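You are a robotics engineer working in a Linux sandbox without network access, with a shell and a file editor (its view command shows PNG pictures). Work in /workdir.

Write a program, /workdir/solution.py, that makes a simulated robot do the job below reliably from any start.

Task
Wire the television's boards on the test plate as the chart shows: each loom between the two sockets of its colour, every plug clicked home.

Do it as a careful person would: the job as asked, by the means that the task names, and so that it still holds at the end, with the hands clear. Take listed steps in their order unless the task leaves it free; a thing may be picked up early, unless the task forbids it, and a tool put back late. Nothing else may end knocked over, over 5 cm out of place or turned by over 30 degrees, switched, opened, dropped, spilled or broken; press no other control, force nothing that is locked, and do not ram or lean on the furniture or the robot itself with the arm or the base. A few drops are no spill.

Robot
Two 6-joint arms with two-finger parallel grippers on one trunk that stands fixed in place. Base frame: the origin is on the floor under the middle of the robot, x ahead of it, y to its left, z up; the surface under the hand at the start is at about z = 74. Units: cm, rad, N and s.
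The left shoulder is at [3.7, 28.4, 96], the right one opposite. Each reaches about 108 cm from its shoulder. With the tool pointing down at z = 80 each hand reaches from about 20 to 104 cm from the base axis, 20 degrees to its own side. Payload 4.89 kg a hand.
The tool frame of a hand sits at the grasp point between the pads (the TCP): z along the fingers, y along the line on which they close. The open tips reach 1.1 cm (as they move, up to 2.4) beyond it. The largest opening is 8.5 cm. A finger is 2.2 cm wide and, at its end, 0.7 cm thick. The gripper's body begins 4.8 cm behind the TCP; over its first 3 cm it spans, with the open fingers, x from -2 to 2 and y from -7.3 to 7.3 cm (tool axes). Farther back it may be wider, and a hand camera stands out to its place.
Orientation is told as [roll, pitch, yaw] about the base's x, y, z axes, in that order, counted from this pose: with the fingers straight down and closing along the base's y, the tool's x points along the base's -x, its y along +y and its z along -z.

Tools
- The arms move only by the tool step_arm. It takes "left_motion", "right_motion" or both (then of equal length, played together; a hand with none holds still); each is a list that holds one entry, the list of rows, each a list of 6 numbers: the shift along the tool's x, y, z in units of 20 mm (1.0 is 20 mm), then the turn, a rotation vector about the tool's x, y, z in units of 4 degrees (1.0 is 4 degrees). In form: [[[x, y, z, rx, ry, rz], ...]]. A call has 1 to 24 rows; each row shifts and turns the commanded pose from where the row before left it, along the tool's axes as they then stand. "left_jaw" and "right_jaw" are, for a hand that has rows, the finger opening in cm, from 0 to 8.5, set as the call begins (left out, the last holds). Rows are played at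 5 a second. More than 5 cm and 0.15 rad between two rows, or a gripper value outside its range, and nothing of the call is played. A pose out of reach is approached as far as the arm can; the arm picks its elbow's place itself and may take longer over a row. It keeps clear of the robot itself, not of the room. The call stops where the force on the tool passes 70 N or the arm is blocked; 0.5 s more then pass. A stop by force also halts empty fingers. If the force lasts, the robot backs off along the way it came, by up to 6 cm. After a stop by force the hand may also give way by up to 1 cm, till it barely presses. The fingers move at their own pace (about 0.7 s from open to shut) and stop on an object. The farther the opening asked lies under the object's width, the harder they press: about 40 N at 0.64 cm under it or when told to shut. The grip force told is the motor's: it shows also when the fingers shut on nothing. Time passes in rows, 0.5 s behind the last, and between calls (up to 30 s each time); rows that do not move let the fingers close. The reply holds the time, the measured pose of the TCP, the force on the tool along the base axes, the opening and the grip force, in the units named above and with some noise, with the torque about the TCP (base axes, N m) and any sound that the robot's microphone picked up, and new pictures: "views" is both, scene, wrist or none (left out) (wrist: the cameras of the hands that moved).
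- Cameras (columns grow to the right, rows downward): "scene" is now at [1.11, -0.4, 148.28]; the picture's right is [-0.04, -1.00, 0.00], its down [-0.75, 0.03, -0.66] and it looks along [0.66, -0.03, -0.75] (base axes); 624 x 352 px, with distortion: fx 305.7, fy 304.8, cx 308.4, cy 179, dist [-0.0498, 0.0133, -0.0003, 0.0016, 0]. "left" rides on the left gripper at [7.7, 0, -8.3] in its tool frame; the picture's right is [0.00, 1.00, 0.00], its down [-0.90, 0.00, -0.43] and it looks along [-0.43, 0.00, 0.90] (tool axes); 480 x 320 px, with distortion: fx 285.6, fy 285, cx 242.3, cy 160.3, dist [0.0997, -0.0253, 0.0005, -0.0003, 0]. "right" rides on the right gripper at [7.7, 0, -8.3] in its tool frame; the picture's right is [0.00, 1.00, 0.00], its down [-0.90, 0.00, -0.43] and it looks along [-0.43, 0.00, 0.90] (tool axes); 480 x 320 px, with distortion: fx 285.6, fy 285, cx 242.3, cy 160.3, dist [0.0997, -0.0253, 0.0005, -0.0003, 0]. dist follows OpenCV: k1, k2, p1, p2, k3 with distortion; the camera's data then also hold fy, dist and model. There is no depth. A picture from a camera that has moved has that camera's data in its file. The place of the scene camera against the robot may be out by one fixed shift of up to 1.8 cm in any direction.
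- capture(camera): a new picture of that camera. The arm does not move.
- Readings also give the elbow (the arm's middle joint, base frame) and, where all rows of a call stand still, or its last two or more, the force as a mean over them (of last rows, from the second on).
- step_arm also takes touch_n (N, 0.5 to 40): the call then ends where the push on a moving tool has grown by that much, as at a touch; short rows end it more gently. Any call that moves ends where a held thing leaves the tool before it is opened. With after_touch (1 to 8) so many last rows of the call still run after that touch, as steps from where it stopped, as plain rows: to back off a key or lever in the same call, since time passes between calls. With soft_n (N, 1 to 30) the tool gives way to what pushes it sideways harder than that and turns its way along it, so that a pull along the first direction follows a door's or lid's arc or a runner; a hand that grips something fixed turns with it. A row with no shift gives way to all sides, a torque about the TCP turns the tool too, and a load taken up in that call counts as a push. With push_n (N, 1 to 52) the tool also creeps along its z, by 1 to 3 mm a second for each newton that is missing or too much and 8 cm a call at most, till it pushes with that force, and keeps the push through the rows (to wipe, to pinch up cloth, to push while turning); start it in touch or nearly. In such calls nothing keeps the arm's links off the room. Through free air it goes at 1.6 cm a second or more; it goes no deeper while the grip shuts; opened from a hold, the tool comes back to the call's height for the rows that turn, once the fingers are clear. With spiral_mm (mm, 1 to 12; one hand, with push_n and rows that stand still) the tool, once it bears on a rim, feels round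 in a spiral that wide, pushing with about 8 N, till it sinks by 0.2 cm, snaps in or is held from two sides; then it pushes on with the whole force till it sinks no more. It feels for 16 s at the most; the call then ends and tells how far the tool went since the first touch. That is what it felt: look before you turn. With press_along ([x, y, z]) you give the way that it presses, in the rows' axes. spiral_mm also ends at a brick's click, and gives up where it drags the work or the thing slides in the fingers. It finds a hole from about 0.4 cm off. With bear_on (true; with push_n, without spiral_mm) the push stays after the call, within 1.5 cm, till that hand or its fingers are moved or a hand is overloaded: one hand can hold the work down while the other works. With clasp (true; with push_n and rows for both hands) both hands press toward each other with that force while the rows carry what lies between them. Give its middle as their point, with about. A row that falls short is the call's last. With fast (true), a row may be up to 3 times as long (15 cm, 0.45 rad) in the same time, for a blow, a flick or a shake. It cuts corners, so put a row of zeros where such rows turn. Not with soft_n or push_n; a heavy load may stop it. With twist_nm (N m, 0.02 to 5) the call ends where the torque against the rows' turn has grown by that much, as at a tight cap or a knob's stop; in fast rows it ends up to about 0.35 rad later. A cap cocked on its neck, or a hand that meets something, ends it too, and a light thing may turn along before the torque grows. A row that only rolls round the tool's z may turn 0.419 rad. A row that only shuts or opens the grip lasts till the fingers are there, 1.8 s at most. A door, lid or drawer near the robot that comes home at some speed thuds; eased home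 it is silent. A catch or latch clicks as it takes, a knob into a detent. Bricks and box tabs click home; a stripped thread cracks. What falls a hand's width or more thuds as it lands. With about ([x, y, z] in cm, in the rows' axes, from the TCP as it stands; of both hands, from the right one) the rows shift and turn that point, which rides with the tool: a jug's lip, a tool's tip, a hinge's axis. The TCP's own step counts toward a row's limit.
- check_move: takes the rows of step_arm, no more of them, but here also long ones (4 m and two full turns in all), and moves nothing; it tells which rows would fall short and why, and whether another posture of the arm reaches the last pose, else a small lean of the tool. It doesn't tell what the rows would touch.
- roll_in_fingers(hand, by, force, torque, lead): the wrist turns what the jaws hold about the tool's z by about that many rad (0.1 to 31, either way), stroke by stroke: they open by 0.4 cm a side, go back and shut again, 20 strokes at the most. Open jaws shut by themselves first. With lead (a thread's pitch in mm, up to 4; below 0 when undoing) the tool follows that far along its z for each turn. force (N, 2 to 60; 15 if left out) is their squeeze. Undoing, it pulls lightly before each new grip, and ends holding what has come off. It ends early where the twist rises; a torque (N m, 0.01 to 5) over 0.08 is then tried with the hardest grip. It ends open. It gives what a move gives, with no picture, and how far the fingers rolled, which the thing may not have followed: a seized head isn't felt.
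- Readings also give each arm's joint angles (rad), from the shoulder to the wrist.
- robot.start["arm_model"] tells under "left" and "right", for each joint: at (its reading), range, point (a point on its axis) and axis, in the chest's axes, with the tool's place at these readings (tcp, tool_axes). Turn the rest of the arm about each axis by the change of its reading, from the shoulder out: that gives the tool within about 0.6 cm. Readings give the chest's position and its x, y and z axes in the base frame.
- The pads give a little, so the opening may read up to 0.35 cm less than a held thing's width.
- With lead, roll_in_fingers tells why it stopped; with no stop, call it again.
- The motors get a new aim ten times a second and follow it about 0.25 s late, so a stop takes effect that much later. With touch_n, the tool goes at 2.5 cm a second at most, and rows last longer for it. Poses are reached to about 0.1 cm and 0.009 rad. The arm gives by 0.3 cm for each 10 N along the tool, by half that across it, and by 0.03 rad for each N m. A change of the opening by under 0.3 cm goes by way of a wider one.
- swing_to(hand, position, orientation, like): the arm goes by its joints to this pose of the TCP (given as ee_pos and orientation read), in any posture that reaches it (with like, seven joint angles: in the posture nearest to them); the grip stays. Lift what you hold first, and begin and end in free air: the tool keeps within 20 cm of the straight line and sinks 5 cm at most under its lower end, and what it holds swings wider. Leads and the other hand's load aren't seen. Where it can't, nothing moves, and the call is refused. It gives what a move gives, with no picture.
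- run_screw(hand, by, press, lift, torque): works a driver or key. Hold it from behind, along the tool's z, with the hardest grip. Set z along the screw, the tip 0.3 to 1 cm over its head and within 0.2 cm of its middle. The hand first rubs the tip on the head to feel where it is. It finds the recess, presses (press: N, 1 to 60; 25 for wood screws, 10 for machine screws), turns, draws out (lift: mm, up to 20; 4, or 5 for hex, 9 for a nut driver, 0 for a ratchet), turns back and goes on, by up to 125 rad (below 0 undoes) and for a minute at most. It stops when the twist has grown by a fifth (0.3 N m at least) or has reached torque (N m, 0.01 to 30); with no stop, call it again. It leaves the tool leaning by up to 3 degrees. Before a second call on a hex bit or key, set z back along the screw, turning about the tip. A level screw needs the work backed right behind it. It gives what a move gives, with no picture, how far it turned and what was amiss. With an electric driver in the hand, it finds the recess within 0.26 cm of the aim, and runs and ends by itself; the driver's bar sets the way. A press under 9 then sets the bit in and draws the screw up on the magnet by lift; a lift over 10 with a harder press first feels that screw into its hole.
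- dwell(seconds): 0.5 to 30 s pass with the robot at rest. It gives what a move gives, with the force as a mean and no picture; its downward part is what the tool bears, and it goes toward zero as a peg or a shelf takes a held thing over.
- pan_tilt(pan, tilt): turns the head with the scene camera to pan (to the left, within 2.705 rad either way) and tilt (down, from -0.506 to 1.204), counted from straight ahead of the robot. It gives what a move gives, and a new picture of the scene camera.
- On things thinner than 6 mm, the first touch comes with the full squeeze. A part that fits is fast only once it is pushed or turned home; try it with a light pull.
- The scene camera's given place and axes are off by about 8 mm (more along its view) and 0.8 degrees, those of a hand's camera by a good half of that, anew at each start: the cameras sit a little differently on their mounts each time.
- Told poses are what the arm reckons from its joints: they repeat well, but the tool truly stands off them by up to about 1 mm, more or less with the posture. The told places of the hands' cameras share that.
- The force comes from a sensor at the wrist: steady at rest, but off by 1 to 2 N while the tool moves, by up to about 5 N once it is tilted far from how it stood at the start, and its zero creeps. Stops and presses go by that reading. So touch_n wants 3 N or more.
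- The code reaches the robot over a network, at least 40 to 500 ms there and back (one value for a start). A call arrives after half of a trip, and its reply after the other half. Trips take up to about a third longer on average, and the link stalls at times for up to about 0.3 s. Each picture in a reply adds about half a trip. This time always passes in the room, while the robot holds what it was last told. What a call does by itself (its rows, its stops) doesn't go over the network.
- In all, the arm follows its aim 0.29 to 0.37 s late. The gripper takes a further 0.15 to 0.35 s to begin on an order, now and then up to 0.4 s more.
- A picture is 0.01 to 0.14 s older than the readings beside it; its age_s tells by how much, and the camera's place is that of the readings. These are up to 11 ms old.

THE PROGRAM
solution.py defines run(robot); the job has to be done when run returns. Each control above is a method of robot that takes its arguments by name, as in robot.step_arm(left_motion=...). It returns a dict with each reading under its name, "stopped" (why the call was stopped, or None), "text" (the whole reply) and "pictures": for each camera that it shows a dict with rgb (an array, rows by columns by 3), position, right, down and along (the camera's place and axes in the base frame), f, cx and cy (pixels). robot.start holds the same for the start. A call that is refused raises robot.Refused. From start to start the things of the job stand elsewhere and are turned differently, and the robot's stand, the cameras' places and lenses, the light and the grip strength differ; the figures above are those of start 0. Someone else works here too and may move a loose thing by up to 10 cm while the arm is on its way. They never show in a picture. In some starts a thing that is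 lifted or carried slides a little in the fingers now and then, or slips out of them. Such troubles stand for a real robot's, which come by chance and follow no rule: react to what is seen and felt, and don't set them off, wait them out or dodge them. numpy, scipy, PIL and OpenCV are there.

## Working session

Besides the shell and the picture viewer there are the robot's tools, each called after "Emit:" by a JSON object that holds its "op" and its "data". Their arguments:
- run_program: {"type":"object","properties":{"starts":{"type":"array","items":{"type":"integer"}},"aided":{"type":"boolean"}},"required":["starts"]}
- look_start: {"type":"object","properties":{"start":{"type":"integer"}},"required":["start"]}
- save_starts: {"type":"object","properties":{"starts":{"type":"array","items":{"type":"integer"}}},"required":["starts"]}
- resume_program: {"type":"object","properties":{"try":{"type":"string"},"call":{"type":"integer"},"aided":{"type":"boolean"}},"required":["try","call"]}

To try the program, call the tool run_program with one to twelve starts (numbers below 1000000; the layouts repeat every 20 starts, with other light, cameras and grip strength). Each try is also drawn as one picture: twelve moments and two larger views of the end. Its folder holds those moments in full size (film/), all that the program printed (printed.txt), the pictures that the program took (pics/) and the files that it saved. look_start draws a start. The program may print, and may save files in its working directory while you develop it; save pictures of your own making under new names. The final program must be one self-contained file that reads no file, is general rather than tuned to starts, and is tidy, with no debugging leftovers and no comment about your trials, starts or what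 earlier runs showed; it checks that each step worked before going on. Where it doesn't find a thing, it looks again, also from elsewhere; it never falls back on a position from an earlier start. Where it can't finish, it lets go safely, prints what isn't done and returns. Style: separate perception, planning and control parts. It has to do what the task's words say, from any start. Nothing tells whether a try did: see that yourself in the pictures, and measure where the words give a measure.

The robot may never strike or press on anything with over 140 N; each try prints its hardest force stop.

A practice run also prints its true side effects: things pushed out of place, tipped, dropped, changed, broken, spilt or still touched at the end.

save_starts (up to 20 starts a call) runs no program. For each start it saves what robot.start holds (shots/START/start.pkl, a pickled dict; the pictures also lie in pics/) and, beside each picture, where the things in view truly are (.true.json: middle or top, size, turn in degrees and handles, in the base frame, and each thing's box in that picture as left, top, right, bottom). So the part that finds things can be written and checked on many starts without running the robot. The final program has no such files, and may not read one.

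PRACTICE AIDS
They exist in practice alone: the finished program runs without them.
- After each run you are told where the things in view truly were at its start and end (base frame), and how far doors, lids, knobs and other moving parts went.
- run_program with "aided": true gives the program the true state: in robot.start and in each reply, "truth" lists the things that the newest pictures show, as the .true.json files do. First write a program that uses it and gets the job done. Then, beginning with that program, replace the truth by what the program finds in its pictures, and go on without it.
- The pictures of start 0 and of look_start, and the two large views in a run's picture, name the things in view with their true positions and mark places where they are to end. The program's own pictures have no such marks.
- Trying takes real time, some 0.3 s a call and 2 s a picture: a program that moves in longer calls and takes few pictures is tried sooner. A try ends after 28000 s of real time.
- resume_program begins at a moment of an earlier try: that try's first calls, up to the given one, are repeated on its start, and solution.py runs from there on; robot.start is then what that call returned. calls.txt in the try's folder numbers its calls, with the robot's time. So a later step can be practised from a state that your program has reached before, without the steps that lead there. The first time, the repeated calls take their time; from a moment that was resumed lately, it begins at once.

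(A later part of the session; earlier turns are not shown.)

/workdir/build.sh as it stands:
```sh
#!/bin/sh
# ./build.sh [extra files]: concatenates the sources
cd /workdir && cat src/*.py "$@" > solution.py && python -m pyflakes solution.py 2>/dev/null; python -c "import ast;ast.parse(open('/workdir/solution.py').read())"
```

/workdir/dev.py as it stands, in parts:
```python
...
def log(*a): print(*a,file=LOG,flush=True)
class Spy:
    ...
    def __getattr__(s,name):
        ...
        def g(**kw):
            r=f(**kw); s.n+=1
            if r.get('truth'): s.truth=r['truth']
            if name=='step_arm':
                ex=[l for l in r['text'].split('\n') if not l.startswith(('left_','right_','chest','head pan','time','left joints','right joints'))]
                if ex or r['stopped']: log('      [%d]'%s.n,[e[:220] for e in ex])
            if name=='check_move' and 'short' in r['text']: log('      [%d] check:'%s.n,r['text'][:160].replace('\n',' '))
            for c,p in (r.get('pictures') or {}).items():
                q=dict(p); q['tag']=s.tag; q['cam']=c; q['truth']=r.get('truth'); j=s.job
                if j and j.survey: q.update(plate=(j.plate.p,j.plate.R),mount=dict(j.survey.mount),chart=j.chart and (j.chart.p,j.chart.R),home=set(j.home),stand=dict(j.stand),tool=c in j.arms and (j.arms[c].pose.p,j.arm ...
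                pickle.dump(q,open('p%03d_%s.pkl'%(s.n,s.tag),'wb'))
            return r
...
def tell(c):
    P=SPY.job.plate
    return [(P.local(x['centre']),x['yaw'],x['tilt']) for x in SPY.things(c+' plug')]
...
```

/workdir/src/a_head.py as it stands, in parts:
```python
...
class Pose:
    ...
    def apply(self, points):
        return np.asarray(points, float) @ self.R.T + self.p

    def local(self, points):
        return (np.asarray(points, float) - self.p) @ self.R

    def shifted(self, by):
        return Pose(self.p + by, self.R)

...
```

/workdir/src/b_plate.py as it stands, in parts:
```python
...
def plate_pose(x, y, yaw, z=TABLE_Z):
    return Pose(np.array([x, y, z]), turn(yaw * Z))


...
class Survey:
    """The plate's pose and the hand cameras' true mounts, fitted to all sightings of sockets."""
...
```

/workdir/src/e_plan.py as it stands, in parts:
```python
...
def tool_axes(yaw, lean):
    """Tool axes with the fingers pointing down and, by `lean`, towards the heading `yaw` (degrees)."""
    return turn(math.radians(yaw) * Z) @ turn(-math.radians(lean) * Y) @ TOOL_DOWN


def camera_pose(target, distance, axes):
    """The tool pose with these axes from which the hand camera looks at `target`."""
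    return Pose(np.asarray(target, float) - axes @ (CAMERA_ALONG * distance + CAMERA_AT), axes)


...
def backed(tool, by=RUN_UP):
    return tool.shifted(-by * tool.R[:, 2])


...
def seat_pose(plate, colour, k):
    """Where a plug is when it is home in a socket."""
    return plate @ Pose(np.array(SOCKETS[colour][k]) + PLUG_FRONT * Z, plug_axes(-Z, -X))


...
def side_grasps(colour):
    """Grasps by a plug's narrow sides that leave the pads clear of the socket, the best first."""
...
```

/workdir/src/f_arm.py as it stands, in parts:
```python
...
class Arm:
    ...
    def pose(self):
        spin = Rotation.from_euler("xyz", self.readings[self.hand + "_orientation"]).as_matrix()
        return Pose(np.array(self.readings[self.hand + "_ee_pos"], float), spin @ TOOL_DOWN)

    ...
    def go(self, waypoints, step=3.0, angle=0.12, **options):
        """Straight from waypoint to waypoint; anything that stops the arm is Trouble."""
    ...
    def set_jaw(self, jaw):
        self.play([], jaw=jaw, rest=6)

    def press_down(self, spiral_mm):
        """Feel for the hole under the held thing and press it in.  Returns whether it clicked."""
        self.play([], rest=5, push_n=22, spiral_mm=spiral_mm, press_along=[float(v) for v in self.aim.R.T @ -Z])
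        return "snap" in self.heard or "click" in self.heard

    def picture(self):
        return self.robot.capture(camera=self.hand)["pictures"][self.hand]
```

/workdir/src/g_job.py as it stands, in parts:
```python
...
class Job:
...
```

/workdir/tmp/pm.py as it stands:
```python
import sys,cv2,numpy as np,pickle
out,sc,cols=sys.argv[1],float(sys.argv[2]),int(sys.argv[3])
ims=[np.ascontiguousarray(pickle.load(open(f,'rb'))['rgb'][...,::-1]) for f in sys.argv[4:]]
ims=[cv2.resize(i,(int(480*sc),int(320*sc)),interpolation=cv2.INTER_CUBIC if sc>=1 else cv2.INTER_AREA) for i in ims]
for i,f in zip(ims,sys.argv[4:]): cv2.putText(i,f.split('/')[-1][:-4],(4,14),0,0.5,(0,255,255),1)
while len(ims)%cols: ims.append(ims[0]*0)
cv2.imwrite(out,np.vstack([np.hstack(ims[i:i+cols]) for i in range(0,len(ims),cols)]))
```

```bash
cd /workdir && cut -c1-250 runs/016_start0/log.txt | grep -v "look_over"; ls runs/016_start0/*.pkl | xargs -n1 basename | tr '\n' ' '
```

```text
[0] find_bench
   plate [ 73.56 -10.93  73.95] 0.03 chart [20.7 -9.4  0. ] rms 0.42 [9, 4, 5, 6, 9, 4, 5, 6]
[21] first_plug blue
[23] plan_first right blue P([ -5.1  -23.36   0.5 ] a[0.01 1.   0.  ] n[0. 0. 1.]) P([ -0.49 -23.35   0.5 ] a[0.01 1.   0.  ] n[0. 0. 1.]) [0 8.50]
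   refine 0.68 by [ 0.    0.06 -0.05] [1. 0. 0.] P([ -5.03 -23.42   0.5 ] a[0. 1. 0.] n[0. 0. 1.]) [(array([ -4.97, -23.37,   0.55]), 84.0, 90)]
   refine 0.70 by [ 0.    0.04 -0.03] [1. 0. 0.] P([ -0.45 -23.38   0.5 ] a[-0.01  1.    0.  ] n[0. 0. 1.]) [(array([ -0.37, -23.37,   0.55]), 102.0, 90)]
[28] plan_first right blue P([ -5.03 -23.42   0.5 ] a[0. 1. 0.] n[0. 0. 1.]) P([ -0.45 -23.38   0.5 ] a[-0.01  1.    0.  ] n[0. 0. 1.]) [0 8.50]
[31] close_on right P([ -5.03 -23.42   0.5 ] a[0. 1. 0.] n[0. 0. 1.]) G(slant55 at[ 0.48  0.   -0.6 ] play0.65 c0.28)
   opening 2.81 off [-0.08  0.17 -0.03]
[38] plug_in right blue 0 G(slant55 at[ 0.48  0.   -0.6 ] play0.65 c0.28)
   refine 0.70 by [-0.    0.01 -0.08] [ 1.  0. -0.] P([ 4.86 -0.3   5.8 ] a[-0. -0. -1.] n[-1. -0.  0.]) [(array([ 4.84, -0.37,  5.85]), 180.0, 1)]
      [42] ['the right tool went since the first touch: [-0.1, -0.09, -0.73]', 'heard: snap', 'stopped in row 5 (right hand): it sank and bears again, or is held from two sides; the commanded pose is now the measured one']
   press (4,) True went [-0.09 -0.13 -0.97] force [ 1.8 -0.8  2.2] opening 2.81
[44] second_plug blue
[44] hunt right blue [78.55 -2.93 75.8 ] 8 1
   hunt -> [[P([5.49 8.53 2.84] a[ 0.44 -0.02  0.9 ] n[ 0.87 -0.25 -0.43])] [. .]]
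   truth [(array([ 4.94, -0.57,  3.35]), 180.0, 3), (array([5.35, 8.53, 2.05]), 177.0, 6)]
   TROUBLE in second_plug the second plug cannot be taken
[50] recover
[50] second_plug blue
[50] hunt right blue [78.55 -2.93 75.8 ] 8 1
   hunt -> [[P([5.42 8.51 2.89] a[ 0.41 -0.08  0.91] n[-0.89 -0.25  0.38])] [. .]]
   truth [(array([ 4.94, -0.57,  3.35]), 180.0, 3), (array([5.35, 8.53, 2.05]), 177.0, 6)]
   TROUBLE in second_plug the second plug cannot be taken
[56] recover
[56] second_plug blue
[56] hunt right blue [78.55 -2.93 75.8 ] 8 1
   hunt -> [[P([5.44 8.55 2.88] a[0.34 0.03 0.94] n[ 0.92 -0.2  -0.33])] [. .]]
   truth [(array([ 4.94, -0.57,  3.35]), 180.0, 3), (array([5.35, 8.53, 2.05]), 177.0, 6)]
   TROUBLE in second_plug the second plug cannot be taken
[62] recover
[62] second_plug blue
[62] hunt right blue [78.55 -2.93 75.8 ] 8 1
   hunt -> [[P([5.38 8.58 2.07] a[-0.09  0.01 -1.  ] n[-0.99  0.12  0.09])] [. .]]
   truth [(array([ 4.94, -0.57,  3.35]), 180.0, 3), (array([5.35, 8.53, 2.05]), 177.0, 6)]
   refine 0.62 by [-0.04 -0.01  0.  ] [ 0. -1. -3.] P([5.41 8.56 2.07] a[-0.07  0.01 -1.  ] n[-1.    0.07  0.07]) [(array([5.35, 8.53, 2.05]), 177.0, 6)]
[70] close_on right P([5.41 8.56 2.07] a[-0.07  0.01 -1.  ] n[-1.    0.07  0.07]) G(slant55 at[ 0.25  0.   -0.27] play0.65 c0.11)
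   opening 2.81 off [ 0.05  0.02 -0.12]
[74] plug_in right blue 1 G(slant55 at[ 0.25  0.   -0.27] play0.65 c0.11)
   refine 0.70 by [-0.    0.06 -0.1 ] [ 2. -0.  2.] P([-2.47 -5.4   5.82] a[-0.   -0.03 -1.  ] n[-1.    0.04  0.  ]) [(array([-2.56, -5.47,  5.85]), -180.0, 1)]
      [78] ['the right tool went since the first touch: [-0.2, 0.1, -0.67]', 'heard: snap', 'stopped in row 5 (right hand): it sank and bears again, or is held from two sides; the commanded pose is now the measured one']
   press (4,) True went [-0.21  0.09 -0.9 ] force [ 1.1 -1.5  2.8] opening 2.81
[80] first_plug green
[82] plan_first right green P([-15.96 -10.96   0.5 ] a[-0.57  0.82  0.  ] n[0. 0. 1.]) P([-19.75 -13.6    0.5 ] a[-0.58  0.82  0.  ] n[0. 0. 1.]) [0.30 -8.00]
   refine 0.62 by [ 0.    0.07 -0.07] [-0.  0.  0.] P([-15.86 -10.98   0.5 ] a[-0.56  0.83  0.  ] n[0. 0. 1.]) [(array([-15.86, -10.96,   0.55]), 164.0, 90)]
   refine 0.55 by [ 0.    0.11 -0.07] [-2.  0.  0.] P([-19.62 -13.6    0.5 ] a[-0.55  0.83  0.  ] n[0. 0. 1.]) [(array([-19.66, -13.56,   0.55]), 149.0, 90)]
[87] plan_first right green P([-15.86 -10.98   0.5 ] a[-0.56  0.83  0.  ] n[0. 0. 1.]) P([-19.62 -13.6    0.5 ] a[-0.55  0.83  0.  ] n[0. 0. 1.]) [0.30 -8.00]
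[90] close_on right P([-15.86 -10.98   0.5 ] a[-0.56  0.83  0.  ] n[0. 0. 1.]) G(slant55 at[0.4  0.   0.04] play0.65 c0.10)
   opening 1.49 off [ 0.05 -0.06  0.03]
[97] plug_in right green 0 G(slant55 at[0.4  0.   0.04] play0.65 c0.10)
   refine 0.61 by [-0.    0.13  0.27] [-4. -0.  0.] P([ 5.51 -9.    5.48] a[ 0.    0.07 -1.  ] n[-1.  0. -0.]) [(array([ 5.54, -9.07,  5.35]), -178.0, 6)]
      [101] ['the right tool went since the first touch: [-0.14, 0.39, -0.81]', 'heard: snap', 'stopped in row 5 (right hand): it sank and bears again, or is held from two sides; the commanded pose is now the measured one']
   press (4,) True went [-0.16  0.39 -0.87] force [ 1.6 -1.8  2.3] opening 1.49
      [103] ['heard: pop']
[103] second_plug green
[103] hunt right green [ 79.36 -27.93  76.75] 8 1
   hunt -> [[] [. .]]
   truth [(array([ 11.73, -19.97,   1.05]), 144.0, 58), (array([ 5.44, -9.17,  3.35]), 180.0, 5)]
   TROUBLE in second_plug the second plug is nowhere to be seen
[118] recover
[118] second_plug green
[118] hunt right green [ 79.36 -27.93  76.75] 8 1
   hunt -> [[] [. .]]
   truth [(array([ 11.64, -19.87,   0.95]), 148.0, 57), (array([ 5.44, -9.17,  3.35]), 180.0, 5)]
   TROUBLE in second_plug the second plug is nowhere to be seen
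[133] recover
[133] second_plug green
[133] hunt right green [ 79.36 -27.93  76.75] 8 1
   hunt -> [[P([ 11.61 -19.74   1.09] a[ 0.78 -0.24 -0.57] n[-0.52  0.24 -0.82])] [. .]]
   truth [(array([ 11.64, -19.87,   0.95]), 150.0, 57), (array([ 5.44, -9.17,  3.35]), 180.0, 5)]
   TROUBLE in second_plug the second plug cannot be taken
[142] recover
[142] second_plug green
[142] hunt right green [ 79.36 -27.93  76.75] 8 1
   hunt -> [[] [. .]]
   truth [(array([  8.24, -19.47,   1.25]), 118.0, 46), (array([ 5.44, -9.17,  3.35]), 179.0, 5)]
   TROUBLE in second_plug the second plug is nowhere to be seen
[157] recover
[157] second_plug green
[157] hunt right green [ 79.36 -27.93  76.75] 8 1
   hunt -> [[] [. .]]
   truth [(array([  8.04, -19.47,   1.25]), 119.0, 46), (array([ 5.44, -9.17,  3.35]), 179.0, 5)]
   TROUBLE in second_plug the second plug is nowhere to be seen
[172] recover
[172] second_plug green
[172] hunt right green [ 79.36 -27.93  76.75] 8 1
   hunt -> [[] [. .]]
   truth [(array([  8.64, -19.47,   1.25]), 118.0, 48), (array([ 5.44, -9.17,  3.35]), 179.0, 5)]
   TROUBLE in second_plug the second plug is nowhere to be seen
[187] recover
[187] second_plug green
[187] hunt right green [ 79.36 -27.93  76.75] 8 1
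   hunt -> [[] [. .]]
   truth [(array([  9.24, -19.47,   1.25]), 118.0, 51), (array([ 5.44, -9.17,  3.35]), 179.0, 5)]
   TROUBLE in second_plug the second plug is nowhere to be seen
[202] recover
[202] first_plug orange
[204] plan_first right orange P([ 12.77 -28.03   0.5 ] a[-0.23  0.97  0.  ] n[0. 0. 1.]) P([  8.33 -29.19   0.5 ] a[-0.22  0.97  0.  ] n[0. 0. 1.]) [0 -8.00]
   refine 0.70 by [ 0.    0.04 -0.03] [1. 0. 0.] P([ 12.82 -28.06   0.5 ] a[-0.25  0.97  0.  ] n[0. 0. 1.]) [(array([ 12.83, -28.07,   0.55]), -101.0, 90)]
   refine 0.64 by [ 0.    0.01 -0.03] [2. 0. 0.] P([  8.35 -29.21   0.5 ] a[-0.25  0.97  0.  ] n[0. 0. 1.]) [(array([  8.43, -29.27,   0.55]), 26.0, 90)]
[209] plan_first right orange P([ 12.82 -28.06   0.5 ] a[-0.25  0.97  0.  ] n[0. 0. 1.]) P([  8.35 -29.21   0.5 ] a[-0.25  0.97  0.  ] n[0. 0. 1.]) [0 -8.00]
[212] close_on right P([ 12.82 -28.06   0.5 ] a[-0.25  0.97  0.  ] n[0. 0. 1.]) G(slant55 at[0.4  0.   0.04] play0.50 c0.14)
   opening 2.08 off [0.08 0.13 0.04]
[219] plug_in right orange 0 G(slant55 at[0.4  0.   0.04] play0.50 c0.14)
   refine 0.68 by [-0.    0.03 -0.15] [-0.  0.  0.] P([  4.59 -15.84   5.99] a[ 0.    0.01 -1.  ] n[-1.    0.01 -0.  ]) [(array([  4.64, -15.97,   5.95]), 179.0, 0)]
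      [223] ['the right tool went since the first touch: [-0.3, -0.11, -0.79]', 'heard: snap', 'stopped in row 5 (right hand): it sank and bears again, or is held from two sides; the commanded pose is now the measured one']
   press (4,) True went [-0.32 -0.1  -0.98] force [ 0.3 -2.   3.5] opening 2.13
[225] second_plug orange
[225] hunt right orange [ 78.07 -34.93  75.3 ] 8 1
   hunt -> [[P([  4.77 -24.37   1.42] a[ 0.05  0.   -1.  ] n[-1.    0.02 -0.05])] [. .]]
   truth [(array([  4.73, -24.47,   1.45]), -180.0, 1), (array([  4.44, -16.07,   3.25]), 179.0, 1)]
   refine 0.68 by [-0.01 -0.    0.  ] [ 0. -1. -1.] P([  4.79 -24.37   1.42] a[ 0.06  0.   -1.  ] n[-1.    0.01 -0.06]) [(array([  4.73, -24.47,   1.45]), -180.0, 1)]
[233] close_on right P([  4.79 -24.37   1.42] a[ 0.06  0.   -1.  ] n[-1.    0.01 -0.06]) G(slant55 at[ 0.25  0.   -0.07] play0.65 c0.06)
   opening 2.08 off [ 0.06 -0.   -0.07]
[237] plug_in right orange 1 G(slant55 at[ 0.25  0.   -0.07] play0.65 c0.06)
   refine 0.69 by [-0.    0.03 -0.09] [-1.  0. -0.] P([ -4.97 -15.79   5.88] a[-0.01  0.02 -1.  ] n[-1.    0.    0.01]) [(array([ -5.06, -15.87,   5.85]), -180.0, 2)]
      [241] ['the right tool went since the first touch: [-0.24, -0.03, -0.66]', 'heard: snap', 'stopped in row 5 (right hand): it sank and bears again, or is held from two sides; the commanded pose is now the measured one']
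   press (4,) True went [-0.24 -0.03 -0.98] force [ 1.6 -1.   2.1] opening 2.08
[243] first_plug yellow
[246] plan_first left yellow P([ 5.35 24.82  0.5 ] a[ 0.19 -0.98  0.  ] n[0. 0. 1.]) P([ 0.81 24.    0.5 ] a[ 0.2  -0.98  0.  ] n[0. 0. 1.]) [0 8.50]
   refine 0.79 by [ 0.    0.08 -0.07] [-1.  0.  0.] P([ 5.26 24.88  0.5 ] a[ 0.17 -0.98  0.  ] n[0. 0. 1.]) [(array([ 5.15, 24.83,  0.55]), 116.0, 90)]
   refine 0.71 by [ 0.    0.09 -0.07] [-1.  0.  0.] P([ 0.71 24.04  0.5 ] a[ 0.18 -0.98  0.  ] n[0. 0. 1.]) [(array([ 0.65, 24.03,  0.55]), 69.0, 90)]
[251] plan_first left yellow P([ 5.26 24.88  0.5 ] a[ 0.17 -0.98  0.  ] n[0. 0. 1.]) P([ 0.71 24.04  0.5 ] a[ 0.18 -0.98  0.  ] n[0. 0. 1.]) [0 8.50]
[254] close_on left P([ 5.26 24.88  0.5 ] a[ 0.17 -0.98  0.  ] n[0. 0. 1.]) G(slant55 at[0.4  0.   0.04] play0.65 c0.10)
   opening 1.81 off [ 0.11 -0.06  0.09]
[261] plug_in left yellow 0 G(slant55 at[0.4  0.   0.04] play0.65 c0.10)
   refine 0.69 by [-0.    0.03 -0.08] [ 1.  0. -0.] P([ 9.49 14.04  6.02] a[-0.   -0.03 -1.  ] n[-1.   -0.01  0.  ]) [(array([ 9.35, 14.03,  5.95]), -179.0, 2)]
      [265] ['the left tool went since the first touch: [-0.09, -0.02, -0.61]', 'heard: snap', 'stopped in row 5 (left hand): it sank and bears again, or is held from two sides; the commanded pose is now the measured one']
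   press (4,) True went [-0.14 -0.1  -1.06] force [-4.8  2.3  4.9] opening 1.81
[267] second_plug yellow
[267] hunt left yellow [82.95 11.57 75.3 ] 8 1
   hunt -> [[P([ 9.79 23.13  1.35] a[ 0. -0. -1.] n[ 0.98 -0.21  0.  ])] [. .]]
   truth [(array([ 9.65, 23.03,  1.45]), 179.0, 0), (array([ 9.35, 13.93,  3.25]), -179.0, 1)]
   refine 0.73 by [-0.04 -0.02  0.01] [ 0. -1. -7.] P([ 9.83 23.1   1.34] a[ 0.03 -0.01 -1.  ] n[-1.    0.09 -0.03]) [(array([ 9.65, 23.03,  1.45]), 179.0, 0)]
[275] close_on left P([ 9.83 23.1   1.34] a[ 0.03 -0.01 -1.  ] n[-1.    0.09 -0.03]) G(slant55 at[ 0.25  0.   -0.07] play0.65 c0.06)
   opening 1.84 off [ 0.05 -0.03 -0.1 ]
[279] plug_in left yellow 1 G(slant55 at[ 0.25  0.   -0.07] play0.65 c0.06)
   refine 0.71 by [-0.    0.08 -0.09] [ 1.  0. -0.] P([1.19 8.1  5.77] a[ 0.   -0.01 -1.  ] n[-1. -0. -0.]) [(array([0.95, 8.03, 5.85]), -179.0, 2)]
      [283] ['the left tool went since the first touch: [0.08, -0.05, -0.67]', 'heard: snap', 'stopped in row 5 (left hand): it sank and bears again, or is held from two sides; the commanded pose is now the measured one']
   press (4,) True went [ 0.09 -0.07 -0.88] force [-2.7  1.4  4.4] opening 1.81
[285] first_plug red
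[287] plan_first left red P([-11.49  25.55   0.5 ] a[ 0.29 -0.96  0.  ] n[0. 0. 1.]) P([-7.09 26.92  0.5 ] a[ 0.29 -0.96  0.  ] n[0. 0. 1.]) [0 -12.00]
   refine 0.73 by [ 0.   -0.02 -0.07] [1. 0. 0.] P([-11.49  25.62   0.5 ] a[ 0.3  -0.95  0.  ] n[0. 0. 1.]) [(array([-11.65,  25.64,   0.55]), -59.0, 90)]
   refine 0.71 by [ 0.   -0.05 -0.05] [0. 0. 0.] P([-7.06 26.98  0.5 ] a[ 0.3  -0.95  0.  ] n[0. 0. 1.]) [(array([-7.24, 26.93,  0.55]), -121.0, 90)]
[292] plan_first left red P([-11.49  25.62   0.5 ] a[ 0.3  -0.95  0.  ] n[0. 0. 1.]) P([-7.06 26.98  0.5 ] a[ 0.3  -0.95  0.  ] n[0. 0. 1.]) [0 -12.00]
[295] close_on left P([-11.49  25.62   0.5 ] a[ 0.3  -0.95  0.  ] n[0. 0. 1.]) G(slant55 at[ 0.25  0.   -0.27] play0.50 c0.14)
   opening 2.40 off [0.02 0.   0.21]
[302] plug_in left red 0 G(slant55 at[ 0.25  0.   -0.27] play0.50 c0.14)
   refine 0.66 by [-0.    0.12 -0.07] [-0.  0.  0.] P([-7.47  8.22  5.91] a[-0.    0.01 -1.  ] n[-1.  0.  0.]) [(array([-7.35,  8.13,  5.85]), -179.0, 1)]
      [306] ['the left tool went since the first touch: [-0.04, 0.0, -0.57]', 'heard: snap', 'stopped in row 5 (left hand): it sank and bears again, or is held from two sides; the commanded pose is now the measured one']
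   press (4,) True went [-0.09 -0.01 -0.92] force [-3.1  1.5  4.1] opening 2.40
[308] second_plug red
[308] hunt left red [ 66.06 -14.93  76.75] 8 1
   hunt -> [[P([-6.14 -3.49  2.88] a[-0.25 -0.32 -0.92] n[ 0.89  0.3  -0.34])] [. .]]
   truth [(array([-7.55,  7.93,  3.35]), -179.0, 2), (array([-6.36, -3.57,  2.95]), -166.0, 23)]
   refine 0.75 by [0.02 0.   0.01] [-0.  0.  2.] P([-6.16 -3.5   2.88] a[-0.25 -0.32 -0.91] n[-0.9  -0.27  0.34]) [(array([-6.36, -3.57,  2.95]), -166.0, 23)]
[316] close_on left P([-6.16 -3.5   2.88] a[-0.25 -0.32 -0.91] n[-0.9  -0.27  0.34]) G(slant70 at[ 0.25  0.   -0.61] play0.65 c0.31)
   TROUBLE in close_on the fingers shut to 0.3 cm on a width of 2.4 cm
   TROUBLE in second_plug the fingers shut to 0.3 cm on a width of 2.4 cm
[319] recover
[321] second_plug red
[321] hunt left red [ 66.06 -14.93  76.75] 8 1
   hunt -> [[P([-8.6  -4.21  2.42] a[-0.61 -0.47 -0.63] n[-0.48 -0.41  0.77])] [. .]]
   truth [(array([-7.55,  7.93,  3.35]), -179.0, 2), (array([-8.76, -4.26,  2.45]), -142.0, 51)]
   refine 0.76 by [0.02 0.01 0.02] [-0.  1. -0.] P([-8.63 -4.21  2.42] a[-0.62 -0.47 -0.63] n[-0.47 -0.41  0.78]) [(array([-8.76, -4.26,  2.45]), -142.0, 51)]
[329] close_on left P([-8.63 -4.21  2.42] a[-0.62 -0.47 -0.63] n[-0.47 -0.41  0.78]) G(slant55 at[ 0.25  0.   -0.07] play0.65 c0.06)
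   opening 2.40 off [ 0.07  0.04 -0.08]
[333] plug_in left red 1 G(slant55 at[ 0.25  0.   -0.07] play0.65 c0.06)
   refine 0.72 by [-0.    0.09  0.2 ] [ 1. -0.  0.] P([-7.43 -0.43  5.64] a[-0.   -0.01 -1.  ] n[-1.  0.  0.]) [(array([-7.66, -0.57,  5.75]), 178.0, 2)]
      [337] ['the left tool went since the first touch: [-0.1, 0.06, -0.61]', 'heard: snap', 'stopped in row 5 (left hand): it sank and bears again, or is held from two sides; the commanded pose is now the measured one']
   press (4,) True went [-0.01  0.06 -1.08] force [-1.3  1.2  3.5] opening 2.40
real time 1012 s
p003_find_bench.pkl p005_find_bench.pkl p007_find_bench.pkl p009_find_bench.pkl p011_find_bench.pkl p015_find_bench.pkl p017_find_bench.pkl p019_find_bench.pkl p021_find_bench.pkl p023_look_over.pkl p028_b_first_plug.pkl p040_b_plug_in.pkl p047_b_hunt.pkl p050_b_hunt.pkl p053_b_hunt.pkl p056_b_hunt.pkl p059_b_hunt.pkl p062_b_hunt.pkl p065_b_hunt.pkl p068_b_hunt.pkl p070_b_second_plug.pkl p076_b_plug_in.pkl p082_look_over.pkl p087_g_first_plug.pkl p099_g_plug_in.pkl p106_g_hunt.pkl p109_g_hunt.pkl p112_g_hunt.pkl p115_g_hunt.pkl p118_g_hunt.pkl p121_g_hunt.pkl p124_g_hunt.pkl p127_g_hunt.pkl p130_g_hunt.pkl p133_g_hunt.pkl p136_g_hunt.pkl p139_g_hunt.pkl p142_g_hunt.pkl p145_g_hunt.pkl p148_g_hunt.pkl p151_g_hunt.pkl p154_g_hunt.pkl p157_g_hunt.pkl p160_g_hunt.pkl p163_g_hunt.pkl p166_g_hunt.pkl p169_g_hunt.pkl p172_g_hunt.pkl p175_g_hunt.pkl p178_g_hunt.pkl p181_g_hunt.pkl p184_g_hunt.pkl p187_g_hunt.pkl p190_g_hunt.pkl p193_g_hunt.pkl p196_g_hunt.pkl p199_g_hunt.pkl p202_g_hunt.pkl p204_look_over.pkl p209_o_first_plug.pkl p221_o_plug_in.pkl p228_o_hunt.pkl p231_o_hunt.pkl p233_o_second_plug.pkl p239_o_plug_in.pkl p246_look_over.pkl p251_y_first_plug.pkl p263_y_plug_in.pkl p270_y_hunt.pkl p273_y_hunt.pkl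 p275_y_second_plug.pkl p281_y_plug_in.pkl p287_look_over.pkl p292_r_first_plug.pkl p304_r_plug_in.pkl p311_r_hunt.pkl p314_r_hunt.pkl p316_r_second_plug.pkl p324_r_hunt.pkl p327_r_hunt.pkl p329_r_second_plug.pkl p335_r_plug_in.pkl 
```

```bash
cd /workdir && R=runs/016_start0; python tmp/pm.py tmp/m.png 0.9 3 $R/p047*.pkl $R/p050*.pkl $R/p082*.pkl $R/p099*.pkl $R/p106*.pkl $R/p109*.pkl $R/p133*.pkl $R/p311*.pkl $R/p316*.pkl; ls $R/film
```

```text
00_0s.png
01_18s.png
02_46s.png
03_72s.png
04_104s.png
05_138s.png
06_201s.png
07_255s.png
08_322s.png
09_404s.png
10_538s.png
11_635s.png
```

View /workdir/tmp/m.png

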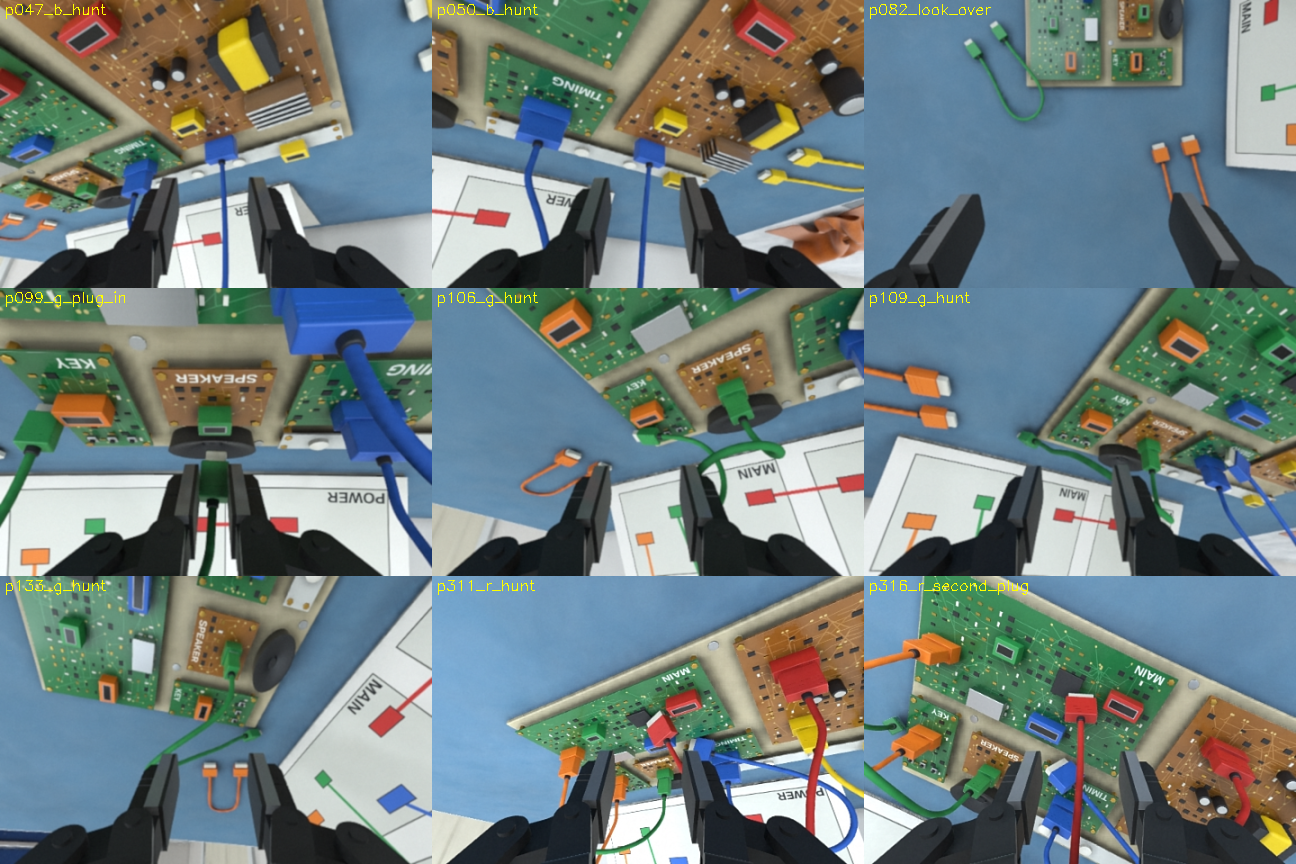

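```bash
cd /workdir && sed -n 88,106p runs/016_start0/calls.txt | cut -c1-120; cat > tmp/x1.py <<'EOF'
def run(robot):
    global SPY
    SPY=robot=Spy(robot); job=Job(robot)
    job.survey=Survey(plate_pose(73.56,-10.93,0,73.95)); P=job.plate
    L,R=job.arms['left'],job.arms['right']; R.jaw=0
    L.go([camera_pose(P.apply([0,-4,10]),26,tool_axes(-90,50))],rest=2)
    def pic(t):
        robot.tag=t; L.picture(); log(t,P.local(R.pose.p),R.force,tell('blue'),tell('green'))
    g=[g for g in side_grasps('green') if abs(g.cost-0.10)<0.006 and g.play==0.65][0]
    seat=seat_pose(P,'green',0)
    pic('a')
    R.go([seat.shifted([0.3,-4,10.5])@g.hold],step=1); pic('b')
    R.go([seat.shifted([0.15,-2,6.5])@g.hold],step=1); pic('c')
    R.go([seat.shifted([0,0.1,2.5])@g.hold],step=1); pic('d')
    R.go([seat.shifted([0,0.1,1.1])@g.hold],step=1,rest=2); R.press_down(4); pic('e')
    R.set_jaw(2.8); pic('f')
    for k in range(3):
        R.go([backed(R.aim,3)],step=2); pic('g%d'%k)
EOF
./build.sh dev.py tmp/x1.py
```

```text
88 163.9 s check_move
89 164.2 s check_move
90 164.3 s check_move
91 166.3 s step_arm
92 168.0 s step_arm
93 170.6 s step_arm
94 175.8 s step_arm
95 181.3 s step_arm
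96 183.3 s step_arm
97 187.0 s step_arm
98 188.4 s step_arm
99 188.5 s capture
100 190.2 s step_arm
101 201.0 s step_arm
102 203.1 s step_arm
103 204.9 s step_arm
104 205.1 s check_move
105 208.8 s step_arm
106 208.9 s capture
```

Emit:
{"op": "resume_program", "data": {"try": "016_start0", "call": 96, "aided": true}}

```text
start 0: the program ran to its end; ended at 211 s after 19 calls; force stops 0; side effects: none; picture: runs/017_start0/film.png
truly, at the start (base frame, cm): red loom middle [61.7, 23.3, 74.3]; red plug middle [61.9, 14.7, 74.5], turned -59.0 degrees; red plug middle [66.3, 16.0, 74.5], turned -121.0 degrees; yellow loom middle [75.0, 21.7, 74.3]; yellow plug middle [74.2, 13.1, 74.5], turned 69.0 degrees; yellow plug middle [78.7, 13.9, 74.5], turned 116.0 degrees; blue loom middle [70.9, -42.6, 74.3]; blue plug middle [68.6, -34.3, 74.5], turned 84.0 degrees; blue plug middle [73.2, -34.3, 74.5], turned 102.0 degrees; green loom middle [60.2, -30.0, 75.0]; green plug middle [53.9, -24.5, 74.5], turned 149.0 degrees; green plug middle [57.7, -21.9, 74.5], turned 164.0 degrees; orange loom middle [86.3, -47.6, 74.3]; orange plug middle [82.0, -40.2, 74.5], turned 26.0 degrees; orange plug middle [86.4, -39.0, 74.5], turned -101.0 degrees; screen cloth middle [85.9, 42.8, 75.3], its own corners [[74.1, 32.4, 74.1], [95.2, 32.4, 74.1], [96.9, 52.1, 74.4], [75.1, 52.6, 74.2]], 43% lying open
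truly, at the end (base frame, cm): red loom middle [61.7, 23.3, 74.3]; red plug middle [61.9, 14.7, 74.5], turned -59.0 degrees; red plug middle [66.3, 16.0, 74.5], turned -121.0 degrees; yellow loom middle [75.0, 21.7, 74.3]; yellow plug middle [74.2, 13.1, 74.5], turned 69.0 degrees; yellow plug middle [78.7, 13.9, 74.5], turned 116.0 degrees; blue loom middle [74.1, -12.2, 84.6]; blue plug middle [78.5, -11.5, 77.3], turned 180.0 degrees; blue plug middle [71.0, -16.5, 77.3], turned -179.0 degrees; green loom middle [77.8, -24.8, 84.9]; green plug middle [78.6, -29.0, 76.8], turned 174.0 degrees; green plug middle [79.0, -20.0, 77.3], turned -179.0 degrees; orange loom middle [86.3, -47.6, 74.3]; orange plug middle [82.0, -40.2, 74.5], turned 26.0 degrees; orange plug middle [86.4, -39.0, 74.5], turned -101.0 degrees; wiring chart middle [101.7, -21.3, 87.3], turned -91.0 degrees
```

```bash
cd /workdir && R=runs/017_start0; cut -c1-260 $R/log.txt; python tmp/pm.py tmp/m.png 0.95 3 $R/p*.pkl
```

```text
a [  4.06 -13.06  21.19] [ 1.3 -1.2  1. ] [(array([ 4.94, -0.57,  3.35]), 180.0, 2), (array([-2.56, -5.57,  3.35]), -179.0, 2)] [(array([  4.74, -18.67,   6.75]), 162.0, 11), (array([  5.94, -12.97,  18.85]), -179.0, 6)]
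b [  4.22 -13.01  15.87] [ 0.8 -0.7  1.1] [(array([ 4.94, -0.57,  3.35]), 180.0, 2), (array([-2.56, -5.57,  3.35]), -179.0, 2)] [(array([  5.04, -18.27,   2.85]), 166.0, 14), (array([  5.84, -12.97,  13.35]), -178.0, 5)]
c [  4.11 -10.98  11.98] [ 1.5 -0.8  0.9] [(array([ 4.94, -0.57,  3.35]), 180.0, 2), (array([-2.56, -5.57,  3.35]), -179.0, 2)] [(array([  5.04, -18.27,   2.85]), 169.0, 7), (array([  5.74, -10.97,   9.45]), -178.0, 5)]
d [ 3.88 -8.87  7.98] [ 1.9 -0.9  1.3] [(array([ 4.94, -0.57,  3.35]), 180.0, 2), (array([-2.56, -5.57,  3.35]), -179.0, 2)] [(array([  5.04, -18.17,   2.85]), 172.0, 0), (array([ 5.44, -8.87,  5.45]), -178.0, 5)]
      [10] ['the right tool went since the first touch: [-0.03, -0.2, -0.75]', 'heard: snap', 'stopped in row 5 (right hand): it sank and bears again, or is held from two sides; the commanded pose is now the measured one']
   press (4,) True went [-0.03 -0.22 -0.8 ] force [ 1.1 -1.3  3.2] opening 1.49
e [ 3.82 -9.09  5.74] [ 1.1 -1.3  3.2] [(array([ 4.94, -0.57,  3.35]), 180.0, 2), (array([-2.56, -5.57,  3.35]), -179.0, 2)] [(array([  5.14, -18.07,   2.85]), 174.0, 7), (array([ 5.44, -9.07,  3.25]), -179.0, 3)]
f [ 3.93 -9.08  5.66] [ 1.4 -0.3  1.5] [(array([ 4.94, -0.57,  3.35]), 180.0, 2), (array([-2.56, -5.57,  3.35]), -179.0, 2)] [(array([  5.04, -18.07,   2.85]), 174.0, 7), (array([ 5.44, -9.07,  3.35]), -179.0, 1)]
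g0 [ 2.37 -9.12  8.29] [ 1.4 -0.4  1.2] [(array([ 4.94, -0.57,  3.35]), 180.0, 2), (array([-2.56, -5.57,  3.35]), -179.0, 2)] [(array([  5.04, -18.07,   2.85]), 174.0, 7), (array([ 5.44, -9.07,  3.35]), -179.0, 1)]
g1 [ 0.89 -9.17 10.91] [ 1.  -0.6  0.8] [(array([ 4.94, -0.57,  3.35]), 180.0, 2), (array([-2.56, -5.57,  3.35]), -179.0, 2)] [(array([  5.04, -18.07,   2.85]), 174.0, 7), (array([ 5.44, -9.07,  3.35]), -179.0, 1)]
g2 [-0.62 -9.22 13.49] [ 1.4 -0.6  0.9] [(array([ 4.94, -0.57,  3.35]), 180.0, 2), (array([-2.56, -5.57,  3.35]), -179.0, 2)] [(array([  5.04, -18.07,   2.85]), 174.0, 7), (array([ 5.44, -9.07,  3.35]), -179.0, 1)]
```

View /workdir/tmp/m.png

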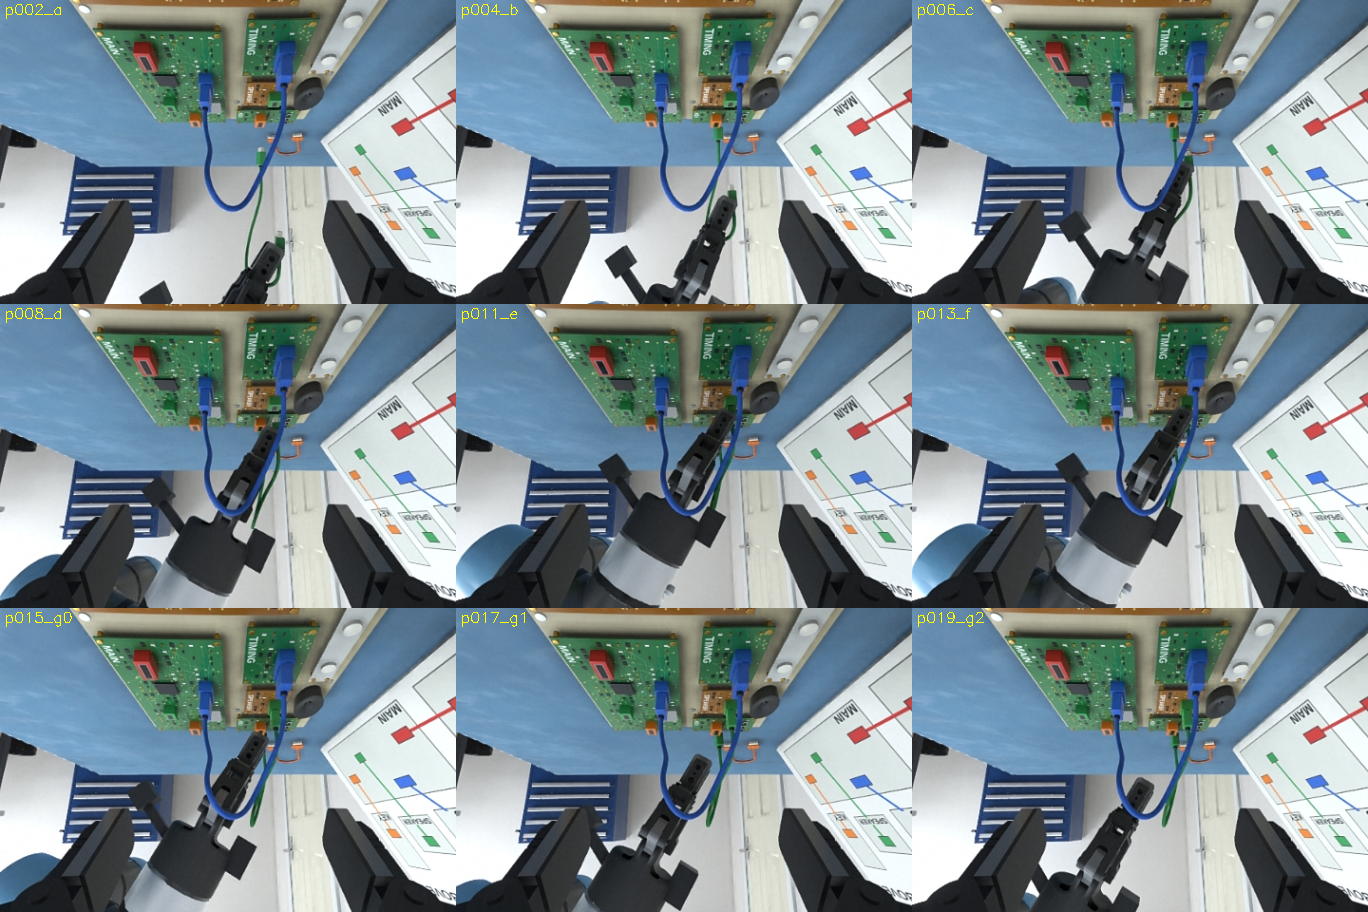

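```bash
cd /workdir && cat > tmp/x1.py <<'EOF'
def run(robot):
    global SPY
    SPY=robot=Spy(robot); job=Job(robot)
    job.survey=Survey(plate_pose(73.56,-10.93,0,73.95)); P=job.plate
    L,R=job.arms['left'],job.arms['right']; R.jaw=0
    L.go([camera_pose(P.apply([0,-4,10]),26,tool_axes(-90,50))],rest=2)
    def pic(t):
        robot.tag=t; L.picture(); R.picture() if t in 'ef' else 0;log(t,P.local(R.pose.p),R.force,tell('blue'),tell('green'))
    pic('e')
    R.set_jaw(2.8); pic('f')
    for k in range(5):
        R.go([backed(R.aim,1.8)],step=2); pic('g%d'%k)
EOF
sed -i "s/pickle.dump(q,open('p%03d_%s.pkl'%(s.n,s.tag),'wb'))/pickle.dump(q,open('p%03d_%s.pkl'%(s.n,s.tag),'wb'))/" dev.py; ./build.sh dev.py tmp/x1.py
```

```text
(no output)
```

Emit:
{"op": "resume_program", "data": {"try": "016_start0", "call": 101, "aided": true}}

```text
start 0: the program ran to its end; ended at 211 s after 16 calls; force stops 0; side effects: none; picture: runs/018_start0/film.png
truly, at the start (base frame, cm): red loom middle [61.7, 23.3, 74.3]; red plug middle [61.9, 14.7, 74.5], turned -59.0 degrees; red plug middle [66.3, 16.0, 74.5], turned -121.0 degrees; yellow loom middle [75.0, 21.7, 74.3]; yellow plug middle [74.2, 13.1, 74.5], turned 69.0 degrees; yellow plug middle [78.7, 13.9, 74.5], turned 116.0 degrees; blue loom middle [70.9, -42.6, 74.3]; blue plug middle [68.6, -34.3, 74.5], turned 84.0 degrees; blue plug middle [73.2, -34.3, 74.5], turned 102.0 degrees; green loom middle [60.2, -30.0, 75.0]; green plug middle [53.9, -24.5, 74.5], turned 149.0 degrees; green plug middle [57.7, -21.9, 74.5], turned 164.0 degrees; orange loom middle [86.3, -47.6, 74.3]; orange plug middle [82.0, -40.2, 74.5], turned 26.0 degrees; orange plug middle [86.4, -39.0,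 74.5], turned -101.0 degrees; screen cloth middle [85.9, 42.8, 75.3], its own corners [[74.1, 32.4, 74.1], [95.2, 32.4, 74.1], [96.9, 52.1, 74.4], [75.1, 52.6, 74.2]], 43% lying open
truly, at the end (base frame, cm): red loom middle [61.7, 23.3, 74.3]; red plug middle [61.9, 14.7, 74.5], turned -59.0 degrees; red plug middle [66.3, 16.0, 74.5], turned -121.0 degrees; yellow loom middle [75.0, 21.7, 74.3]; yellow plug middle [74.2, 13.1, 74.5], turned 69.0 degrees; yellow plug middle [78.7, 13.9, 74.5], turned 116.0 degrees; blue loom middle [74.1, -12.2, 84.6]; blue plug middle [78.5, -11.5, 77.3], turned 180.0 degrees; blue plug middle [71.0, -16.5, 77.3], turned -179.0 degrees; green loom middle [78.1, -24.4, 85.0]; green plug middle [78.5, -29.0, 76.8], turned 179.0 degrees; green plug middle [79.1, -20.0, 77.3], turned -179.0 degrees; orange loom middle [86.3, -47.6, 74.3]; orange plug middle [82.0, -40.2, 74.5], turned 26.0 degrees; orange plug middle [86.4, -39.0, 74.5], turned -101.0 degrees; wiring chart middle [101.7, -21.3, 87.3], turned -91.0 degrees
```

```bash
cd /workdir && R=runs/018_start0; cut -c1-260 $R/log.txt; python tmp/pm.py tmp/m.png 0.95 3 $R/p*.pkl
```

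```text
e [ 3.73 -8.86  5.57] [-1.2 -1.   1.3] [(array([ 4.94, -0.57,  3.35]), 180.0, 2), (array([-2.56, -5.57,  3.35]), -179.0, 2)] [(array([  4.94, -18.07,   2.85]), 179.0, 13), (array([ 5.54, -8.97,  3.35]), -180.0, 6)]
f [ 3.74 -8.87  5.5 ] [ 1.9 -0.7  1.1] [(array([ 4.94, -0.57,  3.35]), 180.0, 2), (array([-2.56, -5.57,  3.35]), -179.0, 2)] [(array([  4.94, -18.07,   2.85]), 179.0, 13), (array([ 5.54, -9.07,  3.35]), -179.0, 5)]
g0 [ 2.7  -8.74  6.93] [ 2.2 -0.2  1. ] [(array([ 4.94, -0.57,  3.35]), 180.0, 2), (array([-2.56, -5.57,  3.35]), -179.0, 2)] [(array([  4.94, -18.07,   2.85]), 179.0, 13), (array([ 5.54, -9.07,  3.35]), -179.0, 5)]
g1 [ 1.64 -8.69  8.36] [ 2.1 -0.5  0.7] [(array([ 4.94, -0.57,  3.35]), 180.0, 2), (array([-2.56, -5.57,  3.35]), -179.0, 2)] [(array([  4.94, -18.07,   2.85]), 179.0, 13), (array([ 5.54, -9.07,  3.35]), -179.0, 5)]
g2 [ 0.48 -8.6   9.83] [ 1.2 -0.9  0.6] [(array([ 4.94, -0.57,  3.35]), 180.0, 2), (array([-2.56, -5.57,  3.35]), -179.0, 2)] [(array([  4.94, -18.07,   2.85]), 179.0, 13), (array([ 5.54, -9.07,  3.35]), -179.0, 5)]
g3 [-0.58 -8.5  11.24] [ 2.1 -0.6  1.2] [(array([ 4.94, -0.57,  3.35]), 180.0, 2), (array([-2.56, -5.57,  3.35]), -179.0, 2)] [(array([  4.94, -18.07,   2.85]), 179.0, 13), (array([ 5.54, -9.07,  3.35]), -179.0, 5)]
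g4 [-1.67 -8.4  12.64] [ 2.1 -0.5  0.7] [(array([ 4.94, -0.57,  3.35]), 180.0, 2), (array([-2.56, -5.57,  3.35]), -179.0, 2)] [(array([  4.94, -18.07,   2.85]), 179.0, 13), (array([ 5.54, -9.07,  3.35]), -179.0, 5)]
```

View /workdir/tmp/m.png

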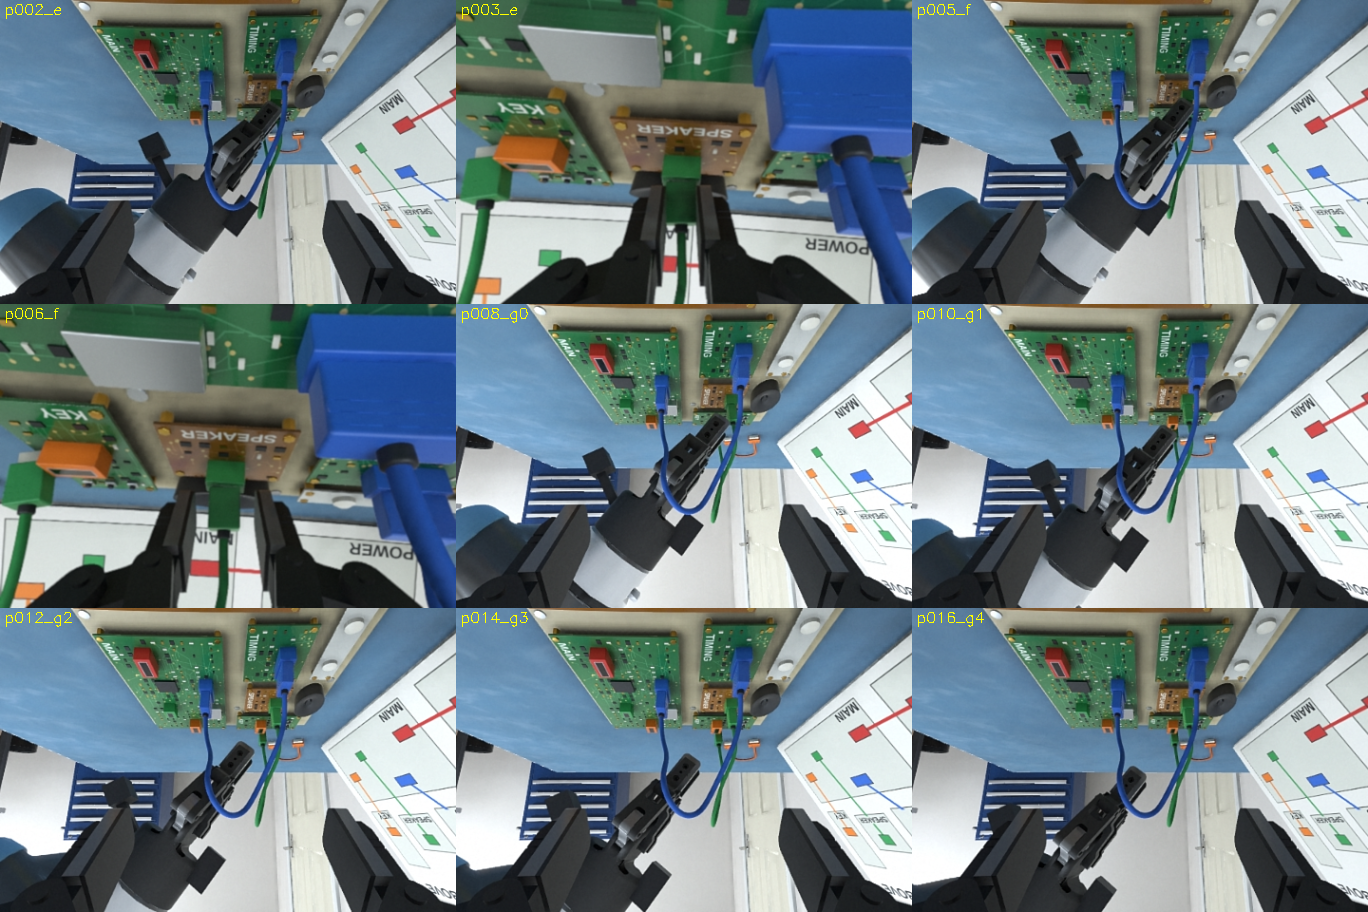

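```bash
cd /workdir && cat > tmp/x1.py <<'EOF'
def run(robot):
    global SPY
    SPY=robot=Spy(robot); job=Job(robot)
    job.survey=Survey(plate_pose(73.56,-10.93,0,73.95)); P=job.plate
    L,R=job.arms['left'],job.arms['right']; R.jaw=0
    def pic(t):
        robot.tag=t; R.picture(); log(t,P.local(R.pose.p),R.force,tell('blue'),tell('green'))
    R.set_jaw(2.8); 
    R.go([backed(R.aim,9)],step=2); pic('g')
    L.go([camera_pose(P.apply([0,-4,10]),26,tool_axes(-90,50))],rest=2); L.picture()
EOF
./build.sh dev.py tmp/x1.py
```

```text
(no output)
```

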